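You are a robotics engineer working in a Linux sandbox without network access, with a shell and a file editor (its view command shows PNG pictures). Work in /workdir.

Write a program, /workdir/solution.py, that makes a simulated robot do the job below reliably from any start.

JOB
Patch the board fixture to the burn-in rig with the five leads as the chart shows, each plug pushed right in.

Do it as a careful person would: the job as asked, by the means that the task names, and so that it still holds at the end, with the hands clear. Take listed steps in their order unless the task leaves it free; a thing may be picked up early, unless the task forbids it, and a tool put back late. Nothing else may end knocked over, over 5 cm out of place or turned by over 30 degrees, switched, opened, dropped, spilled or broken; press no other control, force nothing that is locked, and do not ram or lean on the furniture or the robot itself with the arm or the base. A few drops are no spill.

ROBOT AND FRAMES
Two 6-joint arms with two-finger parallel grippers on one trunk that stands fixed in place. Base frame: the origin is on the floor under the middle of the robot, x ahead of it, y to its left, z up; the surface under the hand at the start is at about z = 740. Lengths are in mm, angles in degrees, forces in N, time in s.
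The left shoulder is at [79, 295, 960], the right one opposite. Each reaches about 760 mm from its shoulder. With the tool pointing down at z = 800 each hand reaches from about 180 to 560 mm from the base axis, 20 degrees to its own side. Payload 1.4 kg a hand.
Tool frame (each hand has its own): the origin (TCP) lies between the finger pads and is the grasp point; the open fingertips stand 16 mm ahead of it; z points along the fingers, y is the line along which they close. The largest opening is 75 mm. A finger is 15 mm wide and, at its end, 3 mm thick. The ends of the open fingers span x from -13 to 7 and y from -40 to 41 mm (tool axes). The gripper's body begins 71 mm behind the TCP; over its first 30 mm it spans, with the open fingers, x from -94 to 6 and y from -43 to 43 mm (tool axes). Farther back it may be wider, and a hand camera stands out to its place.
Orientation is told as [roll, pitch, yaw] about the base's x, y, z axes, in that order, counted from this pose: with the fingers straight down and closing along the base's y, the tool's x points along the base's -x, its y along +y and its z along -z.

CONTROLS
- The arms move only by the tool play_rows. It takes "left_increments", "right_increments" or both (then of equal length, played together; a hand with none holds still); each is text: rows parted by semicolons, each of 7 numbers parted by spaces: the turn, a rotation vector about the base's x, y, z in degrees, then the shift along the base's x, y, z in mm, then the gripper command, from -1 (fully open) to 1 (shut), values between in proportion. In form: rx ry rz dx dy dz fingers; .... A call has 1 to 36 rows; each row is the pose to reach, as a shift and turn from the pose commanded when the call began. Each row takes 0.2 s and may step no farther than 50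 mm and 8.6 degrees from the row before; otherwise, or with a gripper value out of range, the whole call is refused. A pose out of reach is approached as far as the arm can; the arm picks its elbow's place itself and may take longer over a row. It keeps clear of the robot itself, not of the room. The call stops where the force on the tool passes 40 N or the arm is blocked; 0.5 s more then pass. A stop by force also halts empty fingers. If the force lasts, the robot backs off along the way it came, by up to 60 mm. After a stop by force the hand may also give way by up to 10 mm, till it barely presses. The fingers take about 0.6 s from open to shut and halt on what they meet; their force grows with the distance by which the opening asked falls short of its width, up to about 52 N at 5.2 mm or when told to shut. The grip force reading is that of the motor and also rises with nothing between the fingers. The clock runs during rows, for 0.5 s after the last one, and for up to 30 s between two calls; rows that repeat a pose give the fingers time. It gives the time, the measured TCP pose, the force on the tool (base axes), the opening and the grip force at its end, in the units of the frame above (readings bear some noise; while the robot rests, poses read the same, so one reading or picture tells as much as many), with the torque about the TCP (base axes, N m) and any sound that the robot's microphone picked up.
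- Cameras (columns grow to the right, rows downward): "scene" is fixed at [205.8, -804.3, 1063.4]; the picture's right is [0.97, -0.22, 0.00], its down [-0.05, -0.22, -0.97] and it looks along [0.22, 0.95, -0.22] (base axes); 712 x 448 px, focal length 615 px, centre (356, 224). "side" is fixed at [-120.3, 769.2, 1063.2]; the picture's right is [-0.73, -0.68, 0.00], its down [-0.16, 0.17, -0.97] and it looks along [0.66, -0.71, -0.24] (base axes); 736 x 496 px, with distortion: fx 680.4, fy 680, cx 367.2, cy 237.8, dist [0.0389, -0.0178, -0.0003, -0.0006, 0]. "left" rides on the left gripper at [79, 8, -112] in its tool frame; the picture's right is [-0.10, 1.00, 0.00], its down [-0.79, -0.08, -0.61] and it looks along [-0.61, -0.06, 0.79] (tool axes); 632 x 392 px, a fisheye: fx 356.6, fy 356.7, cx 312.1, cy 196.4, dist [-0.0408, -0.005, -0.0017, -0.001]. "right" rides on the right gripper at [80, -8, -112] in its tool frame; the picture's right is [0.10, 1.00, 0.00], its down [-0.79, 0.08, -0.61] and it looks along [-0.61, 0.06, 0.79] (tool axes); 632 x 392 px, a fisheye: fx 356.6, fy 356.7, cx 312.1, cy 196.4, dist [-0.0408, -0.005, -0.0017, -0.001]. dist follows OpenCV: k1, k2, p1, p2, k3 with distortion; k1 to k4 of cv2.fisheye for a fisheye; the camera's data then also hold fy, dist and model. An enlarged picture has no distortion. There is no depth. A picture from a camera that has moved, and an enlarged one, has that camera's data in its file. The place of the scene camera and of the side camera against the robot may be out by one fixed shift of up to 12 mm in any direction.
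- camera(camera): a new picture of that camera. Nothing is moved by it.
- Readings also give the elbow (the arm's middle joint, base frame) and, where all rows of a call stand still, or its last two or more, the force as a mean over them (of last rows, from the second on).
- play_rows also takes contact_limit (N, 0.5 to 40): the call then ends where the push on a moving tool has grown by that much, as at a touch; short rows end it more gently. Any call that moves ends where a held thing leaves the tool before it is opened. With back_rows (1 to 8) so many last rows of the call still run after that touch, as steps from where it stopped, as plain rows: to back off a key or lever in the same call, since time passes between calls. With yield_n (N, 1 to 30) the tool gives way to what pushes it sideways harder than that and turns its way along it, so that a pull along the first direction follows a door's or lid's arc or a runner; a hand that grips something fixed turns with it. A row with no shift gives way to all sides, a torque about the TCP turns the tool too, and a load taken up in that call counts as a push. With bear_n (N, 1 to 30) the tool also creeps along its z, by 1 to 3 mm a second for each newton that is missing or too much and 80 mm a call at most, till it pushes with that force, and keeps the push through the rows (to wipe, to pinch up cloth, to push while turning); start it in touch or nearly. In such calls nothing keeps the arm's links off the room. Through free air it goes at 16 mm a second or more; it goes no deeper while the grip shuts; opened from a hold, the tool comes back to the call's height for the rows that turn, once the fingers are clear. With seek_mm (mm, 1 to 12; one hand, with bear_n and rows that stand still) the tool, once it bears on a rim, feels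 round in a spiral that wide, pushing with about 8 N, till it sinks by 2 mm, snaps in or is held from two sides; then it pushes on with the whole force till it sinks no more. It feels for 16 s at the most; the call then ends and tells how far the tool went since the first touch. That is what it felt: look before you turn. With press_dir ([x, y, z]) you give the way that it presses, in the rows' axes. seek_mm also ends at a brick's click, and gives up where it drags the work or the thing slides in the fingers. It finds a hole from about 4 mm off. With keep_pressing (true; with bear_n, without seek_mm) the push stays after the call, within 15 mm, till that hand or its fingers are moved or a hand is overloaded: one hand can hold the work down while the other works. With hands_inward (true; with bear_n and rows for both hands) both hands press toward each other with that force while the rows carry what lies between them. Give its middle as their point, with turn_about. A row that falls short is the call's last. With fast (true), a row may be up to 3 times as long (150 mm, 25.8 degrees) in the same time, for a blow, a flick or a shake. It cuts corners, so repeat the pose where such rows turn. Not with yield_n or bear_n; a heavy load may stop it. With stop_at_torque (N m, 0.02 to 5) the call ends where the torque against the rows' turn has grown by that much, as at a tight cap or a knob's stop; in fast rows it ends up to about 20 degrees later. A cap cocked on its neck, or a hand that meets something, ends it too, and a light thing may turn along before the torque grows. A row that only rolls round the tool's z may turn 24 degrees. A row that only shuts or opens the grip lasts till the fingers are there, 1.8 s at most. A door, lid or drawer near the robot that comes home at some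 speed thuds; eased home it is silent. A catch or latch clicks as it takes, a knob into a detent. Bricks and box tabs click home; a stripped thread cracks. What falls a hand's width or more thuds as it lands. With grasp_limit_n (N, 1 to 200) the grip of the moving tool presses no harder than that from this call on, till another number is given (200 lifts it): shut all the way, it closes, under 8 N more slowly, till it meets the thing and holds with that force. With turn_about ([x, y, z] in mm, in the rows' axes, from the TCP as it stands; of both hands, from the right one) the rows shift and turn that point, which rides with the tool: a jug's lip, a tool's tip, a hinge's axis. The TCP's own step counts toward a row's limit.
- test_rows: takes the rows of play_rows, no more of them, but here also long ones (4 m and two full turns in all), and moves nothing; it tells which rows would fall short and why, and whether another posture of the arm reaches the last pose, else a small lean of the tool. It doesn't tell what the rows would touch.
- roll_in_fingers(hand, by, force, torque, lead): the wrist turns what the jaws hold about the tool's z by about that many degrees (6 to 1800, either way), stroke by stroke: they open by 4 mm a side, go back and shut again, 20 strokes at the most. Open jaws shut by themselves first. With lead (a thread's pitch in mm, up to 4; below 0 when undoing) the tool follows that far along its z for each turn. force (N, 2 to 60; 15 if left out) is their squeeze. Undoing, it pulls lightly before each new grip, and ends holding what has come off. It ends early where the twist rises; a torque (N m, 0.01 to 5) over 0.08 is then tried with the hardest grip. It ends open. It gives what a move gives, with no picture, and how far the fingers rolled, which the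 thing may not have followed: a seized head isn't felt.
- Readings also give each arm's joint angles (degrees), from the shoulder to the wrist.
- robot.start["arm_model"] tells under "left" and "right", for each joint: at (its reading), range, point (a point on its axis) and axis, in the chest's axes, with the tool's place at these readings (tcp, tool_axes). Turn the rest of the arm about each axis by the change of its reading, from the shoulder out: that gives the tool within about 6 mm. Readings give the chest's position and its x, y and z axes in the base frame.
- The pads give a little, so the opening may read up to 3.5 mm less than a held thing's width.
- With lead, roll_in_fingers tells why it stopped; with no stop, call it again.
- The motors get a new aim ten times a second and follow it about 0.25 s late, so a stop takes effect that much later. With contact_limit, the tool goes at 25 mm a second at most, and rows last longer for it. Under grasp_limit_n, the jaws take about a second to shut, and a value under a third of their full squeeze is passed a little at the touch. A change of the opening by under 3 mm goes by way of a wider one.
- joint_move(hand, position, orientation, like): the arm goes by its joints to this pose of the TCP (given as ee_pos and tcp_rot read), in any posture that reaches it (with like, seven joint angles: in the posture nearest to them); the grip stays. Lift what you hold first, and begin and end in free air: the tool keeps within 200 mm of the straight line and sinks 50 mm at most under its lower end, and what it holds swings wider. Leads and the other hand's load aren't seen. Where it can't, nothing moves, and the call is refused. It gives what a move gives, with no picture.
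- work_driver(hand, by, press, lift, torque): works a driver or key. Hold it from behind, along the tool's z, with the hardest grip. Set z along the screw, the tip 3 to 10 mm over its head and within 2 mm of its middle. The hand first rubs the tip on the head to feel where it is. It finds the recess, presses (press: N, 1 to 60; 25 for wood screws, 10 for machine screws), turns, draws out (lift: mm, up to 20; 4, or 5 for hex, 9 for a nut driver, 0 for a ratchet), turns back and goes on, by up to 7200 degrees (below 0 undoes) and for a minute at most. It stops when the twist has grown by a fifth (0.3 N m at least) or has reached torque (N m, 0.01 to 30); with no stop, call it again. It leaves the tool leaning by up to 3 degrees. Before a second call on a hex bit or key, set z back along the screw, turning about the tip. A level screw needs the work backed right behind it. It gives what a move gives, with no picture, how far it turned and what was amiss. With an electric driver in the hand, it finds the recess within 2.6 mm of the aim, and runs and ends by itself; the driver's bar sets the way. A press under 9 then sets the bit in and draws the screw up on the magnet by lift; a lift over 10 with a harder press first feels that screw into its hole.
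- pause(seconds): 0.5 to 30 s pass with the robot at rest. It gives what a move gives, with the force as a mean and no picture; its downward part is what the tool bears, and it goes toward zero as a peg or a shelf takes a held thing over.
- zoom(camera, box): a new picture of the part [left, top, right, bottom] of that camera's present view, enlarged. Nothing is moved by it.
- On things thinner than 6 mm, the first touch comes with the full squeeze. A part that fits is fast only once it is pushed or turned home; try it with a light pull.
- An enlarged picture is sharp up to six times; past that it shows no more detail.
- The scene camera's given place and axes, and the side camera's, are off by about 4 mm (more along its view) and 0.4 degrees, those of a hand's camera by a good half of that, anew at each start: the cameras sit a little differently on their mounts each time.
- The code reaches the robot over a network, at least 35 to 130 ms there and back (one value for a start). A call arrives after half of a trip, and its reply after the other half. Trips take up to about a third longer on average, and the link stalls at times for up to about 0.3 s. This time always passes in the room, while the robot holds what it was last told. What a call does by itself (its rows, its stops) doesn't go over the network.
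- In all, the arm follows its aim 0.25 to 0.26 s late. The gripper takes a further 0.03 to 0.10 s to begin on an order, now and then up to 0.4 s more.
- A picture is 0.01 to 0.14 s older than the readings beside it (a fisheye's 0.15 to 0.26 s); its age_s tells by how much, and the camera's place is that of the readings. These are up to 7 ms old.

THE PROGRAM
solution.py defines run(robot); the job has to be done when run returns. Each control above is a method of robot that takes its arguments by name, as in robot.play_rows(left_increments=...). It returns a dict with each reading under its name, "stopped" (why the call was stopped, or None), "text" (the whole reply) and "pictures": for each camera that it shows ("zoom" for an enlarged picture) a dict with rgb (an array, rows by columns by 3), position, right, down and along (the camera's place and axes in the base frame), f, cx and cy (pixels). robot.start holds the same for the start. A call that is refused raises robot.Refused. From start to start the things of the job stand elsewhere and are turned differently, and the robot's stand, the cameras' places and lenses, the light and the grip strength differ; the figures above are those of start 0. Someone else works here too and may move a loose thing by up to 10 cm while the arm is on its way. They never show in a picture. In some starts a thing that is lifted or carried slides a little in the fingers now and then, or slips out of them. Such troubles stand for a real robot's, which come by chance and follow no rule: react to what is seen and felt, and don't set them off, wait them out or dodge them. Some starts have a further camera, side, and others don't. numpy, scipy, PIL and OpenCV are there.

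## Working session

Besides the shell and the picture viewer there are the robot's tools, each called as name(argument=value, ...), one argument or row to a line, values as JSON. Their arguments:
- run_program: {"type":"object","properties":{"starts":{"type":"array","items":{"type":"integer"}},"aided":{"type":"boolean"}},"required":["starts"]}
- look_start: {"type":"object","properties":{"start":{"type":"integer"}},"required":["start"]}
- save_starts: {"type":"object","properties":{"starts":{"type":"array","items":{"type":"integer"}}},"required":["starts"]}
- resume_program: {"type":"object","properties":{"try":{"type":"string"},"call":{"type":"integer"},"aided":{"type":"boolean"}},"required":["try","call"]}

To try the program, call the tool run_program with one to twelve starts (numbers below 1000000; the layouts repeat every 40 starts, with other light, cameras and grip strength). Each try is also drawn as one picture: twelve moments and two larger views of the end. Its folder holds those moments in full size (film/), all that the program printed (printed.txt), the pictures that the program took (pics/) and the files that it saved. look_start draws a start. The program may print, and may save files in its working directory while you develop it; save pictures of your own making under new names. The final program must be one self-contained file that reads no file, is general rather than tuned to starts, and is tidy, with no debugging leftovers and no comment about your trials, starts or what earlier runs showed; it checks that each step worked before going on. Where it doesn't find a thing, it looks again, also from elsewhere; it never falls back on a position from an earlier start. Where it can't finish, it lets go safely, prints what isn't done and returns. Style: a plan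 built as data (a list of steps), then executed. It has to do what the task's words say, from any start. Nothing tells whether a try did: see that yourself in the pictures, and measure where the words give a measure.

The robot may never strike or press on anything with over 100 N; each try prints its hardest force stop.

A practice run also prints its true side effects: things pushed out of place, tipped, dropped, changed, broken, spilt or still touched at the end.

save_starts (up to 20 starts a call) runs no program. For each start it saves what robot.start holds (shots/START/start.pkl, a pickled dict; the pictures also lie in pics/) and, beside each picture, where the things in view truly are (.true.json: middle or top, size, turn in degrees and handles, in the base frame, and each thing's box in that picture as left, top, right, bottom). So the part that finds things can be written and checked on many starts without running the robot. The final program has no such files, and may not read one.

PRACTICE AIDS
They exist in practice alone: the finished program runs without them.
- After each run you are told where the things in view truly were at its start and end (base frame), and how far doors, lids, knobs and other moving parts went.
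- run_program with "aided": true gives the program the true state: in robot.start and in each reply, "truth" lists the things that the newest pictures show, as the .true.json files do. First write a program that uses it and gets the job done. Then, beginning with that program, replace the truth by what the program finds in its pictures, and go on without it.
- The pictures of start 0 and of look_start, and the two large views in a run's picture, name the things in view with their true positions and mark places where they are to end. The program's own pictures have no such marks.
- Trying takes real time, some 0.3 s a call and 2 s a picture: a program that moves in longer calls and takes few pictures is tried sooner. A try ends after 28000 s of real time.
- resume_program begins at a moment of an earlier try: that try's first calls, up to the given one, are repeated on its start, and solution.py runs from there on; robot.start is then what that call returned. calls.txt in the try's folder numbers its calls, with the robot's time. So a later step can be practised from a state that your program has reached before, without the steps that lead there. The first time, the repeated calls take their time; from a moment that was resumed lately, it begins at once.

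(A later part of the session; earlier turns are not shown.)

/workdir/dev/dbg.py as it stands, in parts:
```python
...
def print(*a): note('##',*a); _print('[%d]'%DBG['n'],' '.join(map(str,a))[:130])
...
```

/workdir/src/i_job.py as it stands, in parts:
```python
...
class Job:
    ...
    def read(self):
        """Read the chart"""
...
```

```bash
cd /workdir; wc -l src/*.py; awk 'length>120{print FILENAME": "FNR": "length}' src/*.py; cat src/[a-y]_*.py > /tmp/final.py; python - <<'E'
import ast,re
s=open('/tmp/final.py').read()
t=ast.parse(s)
names=[]
for n in t.body:
    if isinstance(n,(ast.FunctionDef,ast.ClassDef)): 
        names.append(n.name)
        if isinstance(n,ast.ClassDef):
            for m in n.body:
                if isinstance(m,ast.FunctionDef): names.append(m.name)
    elif isinstance(n,ast.Assign):
        for tg in n.targets:
            for x in ast.walk(tg):
                if isinstance(x,ast.Name): names.append(x.id)
    elif isinstance(n,(ast.Import,ast.ImportFrom)):
        for a in n.names: names.append((a.asname or a.name).split('.')[0])
for n in names:
    if len(re.findall(r'\b'+re.escape(n)+r'\b',s))<2: print('unused',n)
print([l for l in s.splitlines() if 'dbg' in l or 'open(' in l or 'truth' in l])
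E
python -m pyflakes /tmp/final.py
```

```text
  157 src/a_geom.py
  285 src/b_arm.py
  216 src/c_board.py
  147 src/d_site.py
  124 src/e_plug.py
   67 src/f_chart.py
   68 src/g_search.py
  171 src/h_insert.py
  592 src/i_job.py
   35 src/j_run.py
 1862 total
src/f_chart.py: 55: 122
src/g_search.py: 62: 122
src/h_insert.py: 119: 122
src/h_insert.py: 167: 125
src/i_job.py: 121: 124
src/i_job.py: 233: 121
src/i_job.py: 491: 121
unused __matmul__
[]
python3.13: No module named pyflakes
```

```bash
cd /workdir; cat src/d_site.py src/f_chart.py
```

```text
# ---------------------------------------------------------------- the bench

TABLE, FIXTURE_TOP = 740.0, 771.0
CHART_FOOT, CHART_LEAN, CHART_WIDTH = 208.0, 36.0, 420.0     # the foot is counted from the fixture's sockets


class Bench:
    """Where the panels stand and how the arms err, fitted to views of the panels."""

    def __init__(self, body):
        self.body, self.sightings, self.gaps = body, [], []
        self.fixture, self.rig = self.panels = Panel(5, 40.0, 1), Panel(7, 36.0, -1)
        self.chart = None   # the middle of its foot, x away from the robot

    def count(self, arm):
        return sum(sighting[0] is arm for sighting in self.sightings)

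    def height(self, points, margin=0.0):
        """The height of the mat, or of the box that stands within a margin of these points."""
        u, v, _ = np.moveaxis(self.fixture.pose.into(points), -1, 0)
        tops = np.full(np.shape(u), TABLE)
        for near, far, half, top in ((-130, 20, 110, FIXTURE_TOP), (55, 145, 133, FIXTURE_TOP + PANEL_STEP)):
            tops[(u > near - margin) & (u < far + margin) & (np.abs(v) < half + margin)] = top
        return tops

    def in_chart(self, points, margin=0.0):
        """Whether points lie behind the chart's face or within a margin of it."""
        u, v, z = np.moveaxis(self.chart.into(points), -1, 0)
        return (np.abs(v) < CHART_WIDTH / 2 + margin) & (u + margin > z * np.tan(np.radians(CHART_LEAN)))

    def note(self, arm, view, middle, cov):
        """Takes up a view whose pose has been tracked on the panels."""
        cov = cov + np.diag([1.0, 1.0, 1.0, 0.2, 0.2, 0.2]) ** 2
        self.sightings.append((arm, arm.joints, arm.weight_torques(arm.joints),
                               self.fixture.pose.inverse() @ view.pose, middle,
                               np.linalg.cholesky(np.linalg.inv(cov)).T))

    def place(self, origin, yaw):
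        weights = np.array([weight for _, weight in self.gaps])
        gap = np.average([gap for gap, _ in self.gaps], axis=0, weights=weights)
        self.fixture.pose = Pose(origin, rot([0, 0, yaw]))
        self.rig.pose = self.fixture.pose @ Pose(gap[:3], rot([0, 0, gap[3]]))

    def refit(self):
        arms, rad = self.body.arms, np.pi / 180
        x = np.r_[self.fixture.pose.p, heading(self.fixture.pose.R[:, 0]), arms[0].errors, arms[1].errors]
        prior = np.r_[x[:2], FIXTURE_TOP, x[3], Arm.ERROR_PRIOR, Arm.ERROR_PRIOR]
        spread = np.r_[100, 100, 1.0, 30, Arm.ERROR_SPREAD, Arm.ERROR_SPREAD]
        for turn in range(4):
            rows, misses = [np.diag(1 / spread)], [(x - prior) / spread]
            for arm, joints, torques, seen, middle, whiten in self.sightings:
                tool, points, axes = arm.chain(joints + arm.errors[:6] + torques @ arm.errors[6:])
                camera, truly = tool @ arm.mount, self.fixture.pose @ seen
                spot, first = camera.out(middle), 4 + 8 * arms.index(arm)
                by_joint = np.c_[rad * np.cross(axes, spot - points), axes].T
                to_camera, jac = np.kron(np.eye(2), camera.R.T), np.zeros((6, len(x)))
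                jac[:3, :3], jac[:, 3] = -np.eye(3), -np.r_[rad * np.cross(UP, spot - x[:3]), UP]
                jac[:, first:first + 8] = np.c_[by_joint, by_joint @ torques]
                miss = whiten @ to_camera @ np.r_[spot - truly.out(middle), unrot(camera.R @ truly.R.T)]
                trust = (1 + (miss @ miss / 16 if turn else 0)) ** -0.5
                rows.append(trust * whiten @ to_camera @ jac)
                misses.append(trust * miss)
            x -= np.linalg.lstsq(np.vstack(rows), np.concatenate(misses), rcond=None)[0]
            arms[0].errors, arms[1].errors = x[4:12].copy(), x[12:].copy()
            self.place(x[:3], x[3])

    def corners(self, margin):
        """Points round both socket rows."""
        return np.vstack([panel.pose.out(panel.sockets[[0, -1]] + [u, v, 0]) for panel in self.panels
                          for u in (-25 - margin, 10 + margin) for v in (-18 - margin, 18 + margin)])

    def discover(self, view):
        """Finds the panels in a view that shows all their sockets."""
        rows = find_rows(view, FIXTURE_TOP + PANEL_STEP / 2)
        for pair in itertools.product(*([r for r in rows if len(r) == p.count] for p in self.panels)):
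            ends = [view.on_height(row, FIXTURE_TOP + PANEL_STEP / 2) for row in pair]
            poses = [Pose(e.mean(0), rot([0, 0, heading(e[-1] - e[0]) - 90])) for e in ends]
            fixture, gap, weight, share = place_panels(view, self.panels, poses, pair)
            if share > 0.7 and 50 < gap[0] < 250:
                self.gaps.append((gap, weight))
                self.place(fixture.p, heading(fixture.R[:, 0]))
                return

    def sight(self, arm, view):
        """Learns from a view of the panels; true if they were found in it."""
        if self.fixture.pose is None:
            self.discover(view)
        if self.fixture.pose is None:
            return False
        expected, sockets = view.pose, self.fixture.pose.out(self.fixture.sockets)
        starts = [expected]
        for row in find_rows(view, FIXTURE_TOP):
            if len(row) == self.fixture.count:
                def misses(x):
                    pixels = view.pixels(swung(expected, x, sockets[2]).into(sockets))
                    return np.r_[(pixels - row).ravel(), x / [15, 15, 15, 2, 2, 2]]
                starts.insert(-1, swung(expected, least_squares(misses, np.zeros(6)).x, sockets[2]))
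        for view.pose, reach in itertools.product(starts, (2, 14)):
            track(view, self.panels, reach, first=5.0)
            share, fit = track(view, self.panels, 2)
            if share > 0.75:
                self.gaps.append(place_panels(view, self.panels, [p.pose for p in self.panels])[1:3])
                for panel in self.panels:
                    panel.note_labels(view)
                self.note(arm, view, *fit)
                self.refit()
                return True
        return False


def set_mount(arm, view):
    """Corrects the camera's place on the hand by the outline of the open fingers."""
    half, lines = arm.width / 2 + 0.2, []
    for s in (1, -1):
        lines += [([-14.7, s * half, 6], [-36.2, s * half, -24], [-1, 0, 0], 10),
                  ([6, s * (half + 3.4), 12], [6, s * (half + 7), -8], [0, s, 0], 10),
                  ([6, s * (half + 9.7), -16], [6, s * (half + 18.3), -36], [0, s, 0], 6),
                  ([5, s * (half + 1), 16], [5, s * (half + 2), 16], [0, 0, 1], 3)]
    points = np.vstack([np.linspace(a, b, n) for a, b, _, n in lines])
    along = np.vstack([[unit(np.subtract(b, a))] * n for a, b, _, n in lines])
    outward = np.vstack([[out] * n for _, _, out, n in lines])

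    def outline(x):
        pixels, ahead, outside = (view.pixels(arm.told_mount.into(points + d) - x)
                                  for d in (0, along, outward))
        normals = unit((ahead - pixels)[:, ::-1] * [1, -1])
        return pixels, normals * np.sign(((outside - pixels) * normals).sum(1))[:, None]

    signs, per_mm = np.ones(len(points)), view.focal[0] / 150
    shift = best_shift(view, *outline(np.zeros(3)), signs, 6 * per_mm, 0.4 * per_mm)[0]
    x, _, found = fit_outline(view, outline, signs, np.r_[-shift / per_mm, 0], [2, 2, 4],
                              np.array([1.6, 1.2, 0.8, 0.6]) * per_mm)
    if found.mean() > 0.5:
        arm.mount = arm.told_mount @ Pose(x, np.eye(3))
    return found.mean() > 0.5


def viewpoint(arm, target, yaw, dip, distance, aside, above, roll):
    """The tool's pose at which its camera, looking along yaw and dip, has the target so many
    pixels off the middle; aside and roll are mirrored for the right hand."""
    along = rot([0, 0, yaw]) @ rot([0, dip, 0])[:, 0]
    ray = arm.mount.R @ arm.fisheye.rays(arm.fisheye.centre + [arm.side * aside, -above])
    turn = Rotation.align_vectors([along, -UP], [ray, [1, 0, 0.3]], weights=[1e4, 1])[0].as_matrix()
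    turn = rot(along * roll * arm.side) @ turn
    return Pose(target - along * distance - turn @ arm.mount.p, turn)


# ---------------------------------------------------------------- the chart

HUES = {"red": 0.0, "yellow": 50.0, "blue": 218.0}


def colour_name(rgb, ground):
    """The colour of a lead or of its picture, beside a ground of this brightness."""
    hue, saturation, value = cv2.cvtColor(np.float32([[rgb]]), cv2.COLOR_RGB2HSV)[0, 0]
    if saturation > 0.4 and value > 0.45 * ground:
        return min(HUES, key=lambda name: abs(wrap(hue - HUES[name])))
    return "white" if value > 0.8 * ground else "black"


def chart_map(view, fixture):
    """The leaning chart seen from in front, a pixel to a millimetre; the map's points and the chart's axes."""
    maps = []
    for yaw in range(-21, 22, 3):
        foot = fixture @ Pose([CHART_FOOT, 0, TABLE - FIXTURE_TOP], rot([0, 0, yaw]))
        board = foot @ Pose(R=rot([0, CHART_LEAN - 90, 0]) @ rot([0, 0, 180]))
        image, visible, points = view.flattened(board, np.arange(-300, 40), np.arange(-380, 380))
        image[~visible] = np.median(image[visible], axis=0) if visible.any() else 0
        grey = cv2.GaussianBlur(np.log(image.mean(-1) + 20), (0, 0), 1.5)
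        edges = np.diff(grey, axis=0) * ndimage.minimum_filter(visible, 9)[1:]
        maps.append(((ndimage.uniform_filter1d(edges, 200, axis=1) ** 4).sum(), image, points, foot))
    return max(maps, key=lambda entry: entry[0])[1:]


def word_scores(grey, word):
    """How well a word matches with its middle at each pixel, and its width there."""
    best, widths = np.zeros(grey.shape, np.float32), np.zeros(grey.shape)
    for width, stretch in itertools.product(np.geomspace(60, 120, 18), (0.88, 1.0, 1.14)):
        size = int(width), int(width * stretch * word.shape[0] / word.shape[1])
        score = cv2.matchTemplate(grey, cv2.resize(word, size, interpolation=cv2.INTER_AREA), cv2.TM_CCOEFF_NORMED)
        place = np.s_[size[1] // 2:size[1] // 2 + score.shape[0], size[0] // 2:size[0] // 2 + score.shape[1]]
        widths[place] = np.where(score > best[place], width, widths[place])
        best[place] = np.maximum(score, best[place])
    return best, widths


def read_chart(view, fixture, rig):
    """The chart's lines as (colour, rig socket, fixture socket), and the middle of its foot.

    The words are found by the pictures of the sockets' labels. Gives None if the reading is unsure.
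    """
    image, points, foot = chart_map(view, fixture.pose)
    grey = cv2.GaussianBlur(image.mean(-1), (0, 0), 0.8)
    rig_scores, rig_widths = (np.array(part) for part in zip(*(word_scores(grey, word) for word in rig.words)))
    lines, middles, sureness = [], [], []
    for socket, word in enumerate(fixture.words):
        scores, widths = word_scores(grey, word)
        row, column = np.unravel_index(scores.argmax(), scores.shape)
        top, left = max(row - 16, 0), max(column - 380, 0)
        band = rig_scores[:, top:row + 17, left:max(column - 200, left + 1)]
        partner, there, start = np.unravel_index(band.argmax(), band.shape) + np.array([0, top, left])
        ends = np.array([[start + rig_widths[partner, there, start] / 2, there], [column - widths[row, column] / 2, row]])
        between = ends[0] + np.linspace(0.2, 0.8, 30)[:, None] * (ends[1] - ends[0])
        strip = np.median(sample(image, between + np.arange(-4, 16)[:, None, None] * [0, 1]), axis=1)
        ground = np.median(strip.max(1)[[0, 1, -2, -1]])
        lines.append((colour_name(strip[strip.min(1).argmin()], ground), int(partner), socket))
        middles.append(points[row, int(ends[:, 0].mean())])
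        sureness += [scores.max(), band.max()]
    apart = np.diff(np.sort(np.array(middles)[:, 2])).min() > 20
    if apart and min(sureness) > 0.72 and all(len(set(part)) == len(lines) for part in zip(*lines)):
        return lines, foot @ Pose([0, foot.into(middles)[:, 1].mean(), 0])
    return None
```

```bash
cd /workdir; cat src/e_plug.py; cat dev/mk.sh
```

```text
# ---------------------------------------------------------------- plugs

class Plug:
    """The outline of a plug; origin in its middle, z toward the tip, x and y across its flats."""

    TIP, FRONT, REAR, END = 26.0, 12.0, -16.0, -26.0
    HALF, ROUND, PIN, POINT, COLLAR, TAIL = 6.0, 2.0, 1.72, 1.05, 4.22, 2.76
    # The part that each point of the outline belongs to.
    PARTS = np.array(["pin"] * 20 + ["relief"] * 16 + (["fore"] * 4 + ["aft"] * 8) * 2 + ["front"] * 8
                     + ["rear"] * 4 + ["tip"] * 5 + ["end"] * 2)
    # What the fingers leave in sight of their own camera and of the other hand's, and what a socket does.
    ENDS, FORE = ["pin", "relief", "front", "rear", "tip", "end"], ["pin", "tip", "front", "fore"]
    IN_SOCKET = ["relief", "front", "rear", "end"]
    ABOVE_PANEL = IN_SOCKET + ["fore", "aft"]

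    @classmethod
    def outline(cls, view, pose):
        """Pixels and outward normals of the silhouette, with the plug at pose in the camera."""
        eye, inner = pose.into(np.zeros(3)), cls.HALF - cls.ROUND
        toward = unit(eye * [1, 1, 0])
        aside = np.cross(UP, toward)
        points, normals = [], []
        for heights, radii in ((np.linspace(cls.FRONT + 2, cls.TIP - 2.5, 10), np.full(10, cls.PIN)),
                               (np.linspace(cls.REAR - 1, cls.END + 1, 8),
                                np.linspace(cls.COLLAR, cls.TAIL, 10)[1:-1])):
            for side in (aside, -aside):
                points.append(np.outer(heights, UP) + np.outer(radii, side))
                normals.append(np.tile(side, (len(heights), 1)))
        for side in (aside, -aside):
            corner = inner * np.tanh(40 * side) + cls.ROUND * side
            points.append(np.outer(np.linspace(cls.FRONT - 2.2, cls.REAR + 2.2, 12), UP) + corner)
            normals.append(np.tile(side, (12, 1)))
        rims = ((cls.FRONT, 1, [-4, -3.4, -2.8, -2.2, 2.2, 2.8, 3.4, 4], inner, cls.ROUND),
                (cls.REAR, -1, [-4.2, -3.8, 3.8, 4.2], inner, cls.ROUND),
                (cls.TIP, 1, [-0.6, -0.3, 0, 0.3, 0.6], cls.POINT, 0), (cls.END, -1, [-2.2, 2.2], 1.5, 0))
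        for height, sign, across, half, radius in rims:
            normal = sign * unit(np.cross(eye - height * UP, aside))
            way, offsets = np.sign(normal @ toward) * toward, np.outer(across, aside)
            depth = np.full(len(across), half)
            if radius:
                depth = np.clip(((half + 0.3 - offsets * np.sign(way)) / (np.abs(way) + 1e-6)).min(1), 0, 9) - 0.3
            points.append((height - sign * radius) * UP + radius * normal + offsets + np.outer(depth, way))
            normals.append(np.tile(normal, (len(across), 1)))
        points, normals = np.vstack(points), np.vstack(normals)
        pixels = view.pixels(pose.out(points))
        return pixels, unit(view.pixels(pose.out(points + 0.1 * normals)) - pixels)


def plug_axes(pin, across):
    """Axes of a plug with this direction of its pin and a flat facing about across."""
    pin = unit(pin)
    across = unit(across - (across @ pin) * pin)
    return np.c_[np.cross(across, pin), across, pin]


def seen_axis(rough, sights):
    """A plug's rough direction, corrected by sights (its pose, the camera's place), which tell it across the view."""
    normals = unit([np.cross(pose.p - eye, pose.R[:, 2]) for pose, eye in sights])
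    return unit(np.linalg.solve(np.eye(3) + 100 * normals.T @ normals, rough))


def seen_middle(sights):
    """The point where the lines of sight to a plug meet."""
    weights = [np.eye(3) - 0.97 * np.outer(*[unit(pose.p - eye)] * 2) for pose, eye in sights]
    return np.linalg.solve(sum(weights), sum(weight @ pose.p for weight, (pose, _) in zip(weights, sights)))


def agree(*sights):
    """Whether two sights of a plug show the same thing."""
    middle = seen_middle(sights)
    return all(norm(np.cross(middle - eye, unit(pose.p - eye))) < 6 and norm(middle - pose.p) < 35
               for pose, eye in sights)


def fit_plug(view, pose, spread, parts=None):
    """Fits a plug's pose in the camera to the picture; spread is in mm and degrees in its own axes.

    Gives the pose and the share of the outline that was found.
    """
    usable = np.isin(Plug.PARTS, parts) if parts else np.ones(len(Plug.PARTS), bool)
    per_mm = view.focal[0] / pose.p[2]

    def outline(x):
        return Plug.outline(view, pose @ Pose(x[:3], rot(x[3:])))

    x, _, found = fit_outline(view, outline, np.zeros(len(usable)), np.zeros(6), spread,
                              np.maximum(np.array([1.5, 1.0, 0.7, 0.5, 0.3]) * per_mm, 1.5), usable=usable)
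    return pose @ Pose(x[:3], rot(x[3:])), found[usable].mean()


def match_plug(view, poses, reach, parts=None, keep=3):
    """Slides plugs at these poses in the camera over the picture, by up to reach mm.

    Gives the best matches as (score, pose); the score tells how well the edges' directions agree.
    """
    usable = np.isin(Plug.PARTS, parts) if parts else np.ones(len(Plug.PARTS), bool)
    scale = min(1.0, 2.5 * np.mean([pose.p[2] for pose in poses]) / view.focal[0])
    small = cv2.resize(view.smooth(0.6 / scale), None, fx=scale, fy=scale, interpolation=cv2.INTER_AREA)
    down, right = np.gradient(np.log(small + 20), axis=(0, 1))
    field = ((right + 1j * down) ** 2).mean(-1)
    span = int(reach * scale * view.focal[0] / poses[0].p[2]) + 1
    field, matches = np.pad(field / (np.abs(field) + 0.008 ** 2), 2 * span), []
    agreement = [np.float32((field * np.exp(-2j * np.pi * k / 24)).real) for k in range(24)]
    for pose in poses:
        pixels, normals = (part[usable] for part in Plug.outline(view, pose))
        corners = np.floor(pixels * scale).astype(int) + span
        score = np.zeros((2 * span + 1, 2 * span + 1), np.float32)
        for (column, row), k in zip(corners, np.round(np.angle(normals @ [1, 1j]) * 24 / np.pi).astype(int) % 24):
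            patch = agreement[k][max(row, 0):, max(column, 0):][:len(score), :len(score)]
            if min(row, column) >= 0 and patch.shape == score.shape:
                score += patch
        score = cv2.GaussianBlur(score, (0, 0), 0.8) / usable.sum()
        shift = (np.array(np.unravel_index(score.argmax(), score.shape))[::-1] - span) / scale
        ray, before = view.rays(view.pixels(pose.p) + shift), unit(pose.p)
        matches.append((score.max(), Pose(ray * norm(pose.p), rot(np.degrees(np.cross(before, ray))) @ pose.R)))
    return sorted(matches, key=lambda match: -match[0])[:keep]


def best_fit(view, poses, reach, spread, parts=None):
    """The best of the matches after fitting: its pose in the camera, the share found and its score."""
    return max(((*fit_plug(view, pose, spread, parts), score) for score, pose in match_plug(view, poses, reach, parts)),
               key=lambda fit: fit[1] + fit[2])


#!/bin/bash
cd /workdir; cat src/[a-y]_*.py dev/dbg.py "$@" > solution.py; python -c "import solution"
```

```bash
cd /workdir; sed -n '62p' src/g_search.py; sed -n '119p;167p' src/h_insert.py; sed -n '121p;233p;491p' src/i_job.py; cat src/j_run.py; head -30 src/a_geom.py
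```

```text
        poses = [view.pose.inverse() @ lying(point, yaw + end + turn) for end in (0, 180) for turn in (-10, -5, 0, 5, 10)]
        way = self.panel.inward * np.c_[self.RAKE * [1, side], np.zeros(len(self.RAKE))] @ self.panel.pose.R.T @ self.axes
            self.stroke(tip * [1, 1, 0], tip * [1, 1, 0] + 20 * UP, np.linspace(0, -2 - 12 * ("snap" in self.body.heard), 8))
            poses = [view.pose.inverse() @ Pose(plug.p, rot((end + turn) * UP) @ plug.R @ rot([dip, 0, 0]) @ rot(roll * UP))
        """A bare spot to which the hand can tow its plug pin first, and where a hand can take it with the right grip."""
        """Has the other hand look from the side how the plug leans in the fingers, which their own camera can't tell."""
# ---------------------------------------------------------------- the plan

def execute(job, plan):
    """Runs a plan: a list of (steps, their arguments, attempts). After a trouble the steps begin again."""
    for steps, arguments, attempts in plan:
        for _ in range(attempts):
            try:
                for step in steps:
                    step(*arguments)
                break
            except Trouble as trouble:
                print(step.__doc__.format(*(lead.colour for lead in arguments)) + ":", trouble)
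                with contextlib.suppress(Trouble):
                    job.recover()


def patching_plan(job):
    """A lead that resists is laid down and taken up afresh, and once more after all the others."""
    patch, plan = (job.fetch, job.share, job.shape, job.connect_rig, job.connect_fixture), []
    for rounds in (3, 2):
        for lead in job.leads:
            plan += rounds * [(patch, (lead,), 4), ((job.put_down,), (lead,), 2), ((job.let_go,), (lead,), 2)]
        plan.append(((job.inspect,), (), 2))
    return plan


def run(robot):
    job = Job(robot)
    execute(job, [((job.survey, job.read), (), 3)])
    execute(job, patching_plan(job))
    missing = [f"the {lead.colour} lead's plug at the {end}" for lead in job.leads for end in lead.open_ends()]
    if missing or not job.leads:
        print("Not done:", ", ".join(missing) or "no lead is patched")
    else:
        print("All leads are patched as the chart shows.")
import contextlib
import itertools

import cv2
import numpy as np
from scipy import ndimage
from scipy.optimize import least_squares
from scipy.spatial.transform import Rotation

HANDS = ("left", "right")
UP = np.array([0.0, 0.0, 1.0])
TOOL_DOWN = np.diag([-1.0, 1.0, -1.0])


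class Trouble(Exception):
    """A step did not work out."""


# ---------------------------------------------------------------- geometry

def rot(vector):
    """Matrix of a rotation vector in degrees."""
    return cv2.Rodrigues(np.radians(np.asarray(vector, float)))[0]


def unrot(matrix):
    return Rotation.from_matrix(matrix).as_rotvec(degrees=True)


def unit(vector):
```

```bash
cd /workdir; sed -n 1,330p src/i_job.py
```

```text
# ---------------------------------------------------------------- the steps of the job

# Views, for the left hand: yaw, dip, distance, the target's pixels aside and above, and roll.
PANEL_VIEWS = ((0, 58, 390, 140, 55, -70), (10, 56, 310, -120, 45, 55), (30, 48, 400, 0, 100, 0),
               (0, 58, 310, 120, 45, -65), (5, 50, 330, 0, 95, 0), (-25, 50, 320, 0, 95, -20),
               (45, 48, 320, -110, 95, 0), (15, 38, 320, 110, 95, 0))
HIGH_VIEWS = PANEL_VIEWS[0:3:2]     # these keep clear of seated leads
CHART_VIEWS = ((-15, 30, 500, 140, 75, -30), (-30, 20, 500, -170, 15, 30))
# Places of the left hand from which it searches the table: x, y, z, yaw and slant.
SEARCH_PLACES = ((380, 150, 1000, 90, -20), (400, 250, 1000, 90, -20), (260, 200, 1000, 0, 0),
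                 (380, 400, 1000, -90, -20), (400, 100, 990, -90, -10), (520, 400, 970, -90, -20))
# Ways to take a lying plug, with their costs: the pin's angle to the fingers and the hand's lean to the side.
GRIPS = {(angle, lean): cost + (lean / 14) ** 2 for lean in range(-24, 25, 8)
         for angle, cost in ((SLANT, 0), (75, 2), (90, 2.2), (105, 2.6), (-90, 3), (-70, 3.4), (-110, 3.4))}
# Where a plug may be laid anew: x, y and its heading.
SPOTS = list(itertools.product(range(260, 461, 40), range(-400, 401, 50), range(45, 316, 15)))
TAUT = 345.0    # from the bend of the cable at one plug to the middle of the other
UNTWIST = 120   # the turn of a lead that hangs from the fixture's hand, so that its own curl can't tip its arch over
HANGING_SEARCHES = ((range(-8, 9, 4), (0,)), (range(-52, 53, 4), (-54, -38, -20, 0, 20, 38, 54)))


class Lead:
    """A line of the chart and how far the work on it has got."""

    def __init__(self, colour, rig_socket, fixture_socket):
        self.colour, self.sockets = colour, {"rig": rig_socket, "fixture": fixture_socket}
        self.seated = set()

    def open_ends(self):
        return [end for end in self.sockets if end not in self.seated]


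class Job:
    """The steps. Each one does what is still missing of it, so any can be repeated after a trouble."""

    def __init__(self, robot):
        self.body = Body(robot)
        self.bench, self.arms = Bench(self.body), self.body.arms
        self.panels = {"rig": self.bench.rig, "fixture": self.bench.fixture}
        self.leads, self.hands = [], {}
        self.inspected = True   # whether the sockets have been looked over since the last plug went in
        self.views = []     # the wide views of the table since the last search began
        self.missed = []    # the tool's poses at the grasps that have failed since the last good one
        # For each hand, a plug on the mat and a grip that it is known to reach.
        self.places = {arm: (lying([400, arm.side * 320, TABLE + Plug.HALF], -90 * arm.side), (SLANT, 0))
                       for arm in self.arms}

    def holders(self):
        return [arm for arm in self.arms if arm.plug]

    @staticmethod
    def parked(*arms):
        return {arm: Pose([230, arm.side * 370, 1030], slanted(0, 30)) for arm in arms}

    def park(self, *arms):
        self.body.travel(self.parked(*arms))

    def visit(self, arm, pose):
        """Takes the hand to a pose for a look, if it is within reach."""
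        within = arm.room(pose) > 3
        if within:
            self.body.travel({arm: pose})
        return within

    # ---- getting to know the bench

    def panel_views(self, arm, viewpoints):
        """Pictures of the panels from those of the viewpoints that the hand reaches."""
        bench = self.bench
        for yaw, *view in viewpoints:
            area = bench.corners(10 if bench.count(arm) > 1 else 30) if bench.fixture.pose else None
            middle = np.array([490, 15, FIXTURE_TOP]) if area is None else area.mean(0)
            if self.visit(arm, viewpoint(arm, middle, heading(middle - arm.points[0]) + arm.side * yaw, *view)):
                yield self.body.look(arm, area)
        self.park(arm)

    def survey(self):
        """Find the sockets"""
        body, bench = self.body, self.bench
        if self.hands:
            return
        for arm in self.arms:
            arm.opening = WIDE_OPEN
        self.park(*self.arms)
        for arm in self.arms:
            set_mount(arm, body.look(arm))
            arm.opening = 0
        for arm in self.arms * 2:
            if bench.count(arm) < 5:
                for view in self.panel_views(arm, PANEL_VIEWS):
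                    bench.sight(arm, view)
        if min(map(bench.count, self.arms)) < 2:
            raise Trouble("the fixture and the rig were not found")
        self.hands = dict(zip(self.panels, sorted(self.arms, key=lambda a: -a.side * bench.fixture.pose.p[1])))

    def read(self):
        """Read the chart"""
        fixture = self.bench.fixture.pose
        if self.leads:
            return
        for shift, arm in itertools.product((0, 80, -80), self.arms):
            middle = fixture.out([CHART_FOOT + 80, shift, 85])
            for yaw, *view in CHART_VIEWS:
                if self.visit(arm, viewpoint(arm, middle, heading(fixture.R[:, 0]) + arm.side * yaw, *view)):
                    reading = read_chart(self.body.look(arm), *self.bench.panels)
                    if reading:
                        lines, self.bench.chart = reading
                        # The hand at the rig works toward itself, so that no plug stands under it.
                        lines.sort(key=lambda line: self.hands["rig"].side * line[1])
                        self.leads = [Lead(*line) for line in lines]
                        return self.park(arm)
            self.park(arm)
        raise Trouble("the chart could not be read")

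    # ---- picking a lead up

    def sight_lying(self, arm, plug, colour, reach, ends=(0,)):
        """A close look at a lying plug: its pose and how clear it is, or None if none of that colour is there."""
        view, fits = self.body.look(arm, plug.out(np.outer([-30 - reach, 30 + reach], UP))), []
        for dips, rolls in (((0,), (0,)), ((-26, -13, 0, 13, 26), (0, 30, 60))):
            poses = [view.pose.inverse() @ Pose(plug.p, rot((end + turn) * UP) @ plug.R @ rot([dip, 0, 0]) @ rot(roll * UP))
                     for end, turn, dip, roll in itertools.product(ends, range(-9, 10, 3), dips, rolls)]
            poses = [Pose(pose.p + depth * unit(pose.p), pose.R) for pose in poses for depth in (0, -reach, reach)]
            pose, share, score = best_fit(view, poses, reach, (5, 5, 5, 1, 3, 1 + max(rolls) / 10))
            pin = view.pose.R @ pose.R[:, 2] * [1, 1, len(dips) > 1 or abs(plug.R[2, 2]) > 0.01]
            found = Pose(view.pose.out(pose.p), plug_axes(pin, UP))
            if share > 0.4 and share + score > 1 and plug_colour(view, view.pose.inverse() @ found) == colour:
                fits.append((found, share + score - 0.1 * (len(dips) > 1)))
                if share + score > 1.25:
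                    break
        return max(fits, key=lambda fit: fit[1], default=None)

    def plugs_in_sight(self, arm, colour, known=None):
        """Up to two plugs of this colour; with a known one, only those near it."""
        self.views.append(self.body.look(arm))
        guesses = plug_guesses(self.views[-1], colour, self.bench, known and known.p)[:5] + [known]
        plugs = (self.sight_lying(arm, lying(guess.p, heading(guess.R[:, 2])), colour, 14, (0, 180))
                 for guess in guesses if guess)
        return list(itertools.islice(filter(None, plugs), 2))

    def search(self, colour):
        """Looks from one place after another till a plug of this colour is seen that can be taken.

        One that lies on a box, among the seated leads, is taken only if there is no other.
        """
        self.views = []
        for highest, (x, y, z, yaw, slant), arm in itertools.product((TABLE, np.inf), SEARCH_PLACES, self.arms):
            arm.opening = 0
            self.body.travel({arm: Pose([x, arm.side * y, z], slanted(arm.side * yaw, slant)),
                              **self.parked(self.body.other(arm))})
            sights = [sight for sight in self.plugs_in_sight(arm, colour) if self.bench.height(sight[0].p) <= highest]
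            choice = self.choose_grasp(sights, self.arms)
            if choice:
                if choice[0] is not arm:
                    self.park(arm)
                return choice
        raise Trouble(f"no {colour} plug was found within reach")

    def choose_grasp(self, plugs, arms):
        """The handiest way to take one of the plugs, as (arm, plug, grip); None if there is none."""
        options = []
        for arm, (plug, clearness), (grip, cost) in itertools.product(arms, plugs, GRIPS.items()):
            tool, room = self.over(plug, grip, 0), self.room_at(arm, plug, grip)
            cost += 8 * max(1.3 - clearness, 0) + sum(1.5 * (norm(tool.p - miss.p) < 25) + (tool.distance(miss) < 60)
                                                      for miss in self.missed)
            cost += 5 * (self.bench.height(plug.p) > TABLE) - min(room, 18) / 12 - arm.side * plug.p[1] / 2000
            cost += 2 * (arm is self.hands["fixture"] and any(self.curls_over(arm, plug, other) for other, _ in plugs))
            if room > 6:
                options.append((cost, len(options), arm, plug, grip))
        return min(options)[2:] if options else None

    @staticmethod
    def curls_over(arm, plug, other):
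        """Whether a lead that lies in a U would curl over the open sockets, if this plug went into the fixture."""
        aside = np.cross(plug.R[:, 2], UP) @ (other.p - plug.p)
        return arm.side * aside > 15 and plug.R[:, 2] @ other.R[:, 2] > 0.5

    def room_at(self, arm, plug, grip):
        """The room that the joints have left at a grasp; 0 if the hand would touch the boxes or the chart."""
        tool, bench = self.over(plug, grip, 0), self.bench
        points = tool.out(HAND_POINTS) + (max(bench.height(plug.p) + Plug.HALF, plug.p[2] - 6) - plug.p[2]) * UP
        if (points[:, 2] - bench.height(points, 12)).min() < 8 or bench.in_chart(points, 24).any():
            return 0
        return min(arm.room(tool), arm.room(self.over(plug, grip, 60)))

    @staticmethod
    def over(plug, grip, height):
        """The tool's pose this high over the grasp of a lying plug, such that the fingers don't hide the plug."""
        (angle, lean), pin = grip, plug.R[:, 2]
        up = rot(lean * pin) @ UP
        back = min(0.9 * height, 55) if 0 < angle < 80 and height > 30 else 0
        return grasp(plug, np.sign(angle) * np.cross(pin, up), angle).moved(height * up - back * pin)

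    def hover(self, arm, plug, grip):
        """Takes the hand high over a grasp, keeping the plug in view where the wrist cannot turn so far."""
        tool = self.over(plug, grip, 120)
        seen = tool.into(plug.p)
        for _ in range(4):
            axes = arm.true_tool(arm.roughly(tool) + arm.droop).R
            tool = Pose(plug.p - axes @ seen, axes)
        self.body.travel({arm: tool.moved(max(940 - tool.p[2], 0) * UP)}, {arm: tool})

    def pick(self, colour):
        """Finds a plug of this colour, grips it and lifts it a little. Gives the arm, where it lay and the grip."""
        body, (arm, plug, grip) = self.body, self.search(colour)
        arm.opening = 0
        try:
            for _ in range(3):
                self.hover(arm, plug, grip)
                before = self.over(plug, grip, 0)
                choice = self.choose_grasp(self.plugs_in_sight(arm, colour, plug), [arm])
                if not choice:
                    raise Trouble(f"the {colour} plug is no longer there")
                _, plug, grip = choice
                if before.distance(self.over(plug, grip, 0)) < 100:
                    break
            arm.opening = 30
            body.travel({arm: self.over(plug, grip, 75)})
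            plug = self.descend(arm, plug, grip, colour)
            body.creep(arm, self.over(plug, grip, -3))
            # A finger that has landed on a neighbouring plug drags that aside as it opens again.
            self.close_on(arm, arm.pose.inverse() @ plug, 58 if self.bench.height(plug.p) == TABLE else 30)
        except Trouble:
            self.missed.append(self.over(plug, grip, 0))
            raise
        self.missed = []
        if self.bench.height(plug.p) == TABLE:
            self.places[arm] = plug, grip
        body.move(arm, self.over(plug, grip, 30), step=12)
        return arm, plug, grip

    def handier_place(self, arm, plug, grip):
        """A bare spot to which the hand can tow its plug pin first, and where a hand can take it with the right grip."""
        bench, height = self.bench, plug.p[2] + TABLE - self.bench.height(plug.p)
        places = [lying([x, y, height], yaw) for x, y, yaw in SPOTS]
        costs = 25 * clutter(self.views, np.array([place.p for place in places]))
        costs += [norm(unrot(place.R @ plug.R.T)) / 40 + norm(place.out(-50 * UP) - plug.p) / 80 for place in places]
        for place in (places[k] for k in np.argsort(costs) if costs[k] < 11):
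            way = [plug.toward(place, share).out(np.outer([-30, 30], UP)) for share in (0.7, 0.85, 1)]
            sprung = [Pose(place.p, rot(turn * UP) @ place.R) for turn in (0, -18, 18)]
            if (bench.height(np.vstack(way), 25).max() == TABLE
                    and any(all(self.room_at(taker, pose, (SLANT, 0)) > 8 for pose in sprung) for taker in self.arms)
                    and all(self.room_at(arm, plug.toward(place, share), grip) > 4 for share in (1, 0.7, 0.35))):
                return place
        return None

    def lay_handier(self, arm, plug, grip):
        """Lays a plug that could only be gripped askew so that it can be gripped well, if there is a way."""
        place = self.handier_place(arm, plug, grip)
        if place:
            self.body.move(arm, self.over(place, grip, 30), self.over(place, grip, 4), step=12)
            self.release(arm)

    def descend(self, arm, plug, grip, colour):
        """Brings the fingers just over a lying plug, following it if it is shifted meanwhile. Gives its pose."""
        for _ in range(3):
            self.body.move(arm, self.over(plug, grip, 45), step=15, settle=True)
            sight = self.sight_lying(arm, plug, colour, 22)
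            if not sight:
                raise Trouble(f"the {colour} plug is no longer there")
            plug = sight[0]
            self.body.move(arm, self.over(plug, grip, 20), step=8, settle=True)
            sight = self.sight_lying(arm, plug, colour, 7)
            if sight:
                return sight[0]
        return plug

    def close_on(self, arm, plug, reopening=30):
        """Grips the plug that lies at about this pose in the tool, and sees how it is held."""
        self.body.fingers(arm, 0)
        if not NARROWEST_HOLD < arm.width < 17:
            self.body.fingers(arm, reopening)
            raise Trouble("the fingers missed the plug")
        view = self.body.look(arm, (arm.pose @ plug).out(np.outer([-38, 38], UP)))
        fits = (find_in_hand(arm, view, plug, reach) for reach in (6, 14))
        arm.plug = next((pose for pose, share, score in fits if share + score > 0.95), Pose(plug.p * [1, 0, 1], plug.R))

    def take_standing(self, arm, plug, looks, parts=None):
        """Closes in on a free plug from its x side, with a look before each move, and grips it."""
        for back, above, reach in looks:
            self.body.move(arm, self.before(plug, back, above), step=15, settle=True)
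            found, eye = self.sight_standing(arm, plug, reach, [((-4, 0, 4), (0,))], parts)
            plug = Pose(found.p, plug_axes(seen_axis(plug.R[:, 2], [(found, eye)]), plug.R[:, 1]))
        self.close_on(arm, arm.pose.inverse() @ plug)

    @staticmethod
    def before(plug, back, above):
        return plug @ Pose([back, 0, -above]) @ held_pose(SLANT).inverse()

    def sight_standing(self, arm, plug, reach, searches, parts=None):
        """A close look at a free plug: its pose, and the place of the camera.

        The searches, as turns in the picture and out of it, are tried till one gives a clear match.
        """
        view = self.body.look(arm, plug.out(np.outer([-32 - reach, 32 + reach], UP)))
        guess, fits = view.pose.inverse() @ plug, []
        ray, aside = unit(guess.p), unit(np.cross(guess.p, guess.R[:, 2]))
        for turns, dips in searches:
            poses = [Pose(guess.p + depth * min(0.7 * reach, 16) * ray,
                          rot(turn * ray) @ rot(dip * aside) @ guess.R @ rot([0, 0, roll]))
                     for turn, dip, depth, roll in itertools.product(turns, dips, (-1, 0, 1), (0, 30, 60))]
            fits.append(best_fit(view, poses, reach, (5, 5, 5, 2, 2, 10), parts))
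            pose, share, score = max(fits, key=lambda fit: fit[1] + fit[2])
            if share + score > 1.4:
                break
        if share + score < 0.95 + reach / 150:
            raise Trouble("the plug is not where it should be")
        return view.pose @ pose, view.pose.p

    def fetch(self, lead):
        """Pick up the {} lead"""
        if not lead.seated:
            for last in (False, False, True):
                if not self.holders():
                    arm, plug, grip = self.pick(lead.colour)
                    if not (last or holds_well(arm)):
                        self.lay_handier(arm, plug, grip)
                    if arm.plug:
                        self.body.travel({arm: arm.aimed.moved(100 * UP)})
        elif not all(holds_well(self.hands[end]) for end in lead.open_ends()):
            self.unplug(lead, *lead.seated)

    def unplug(self, lead, end):
        """Draws the one seated plug out again, so that the other one can be taken anew."""
        for other in self.holders():
            self.body.move(other, self.waiting(lead, 60))
        arm = self.regrip(lead, end)
        joints = arm.reach(arm.pose.moved(8 * UP), arm.joints)
        self.body.play({arm: [arm.pushing(joints, arm.plug.p, force * UP) for force in range(16)]}, pressing=True)
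        lead.seated.clear()
```

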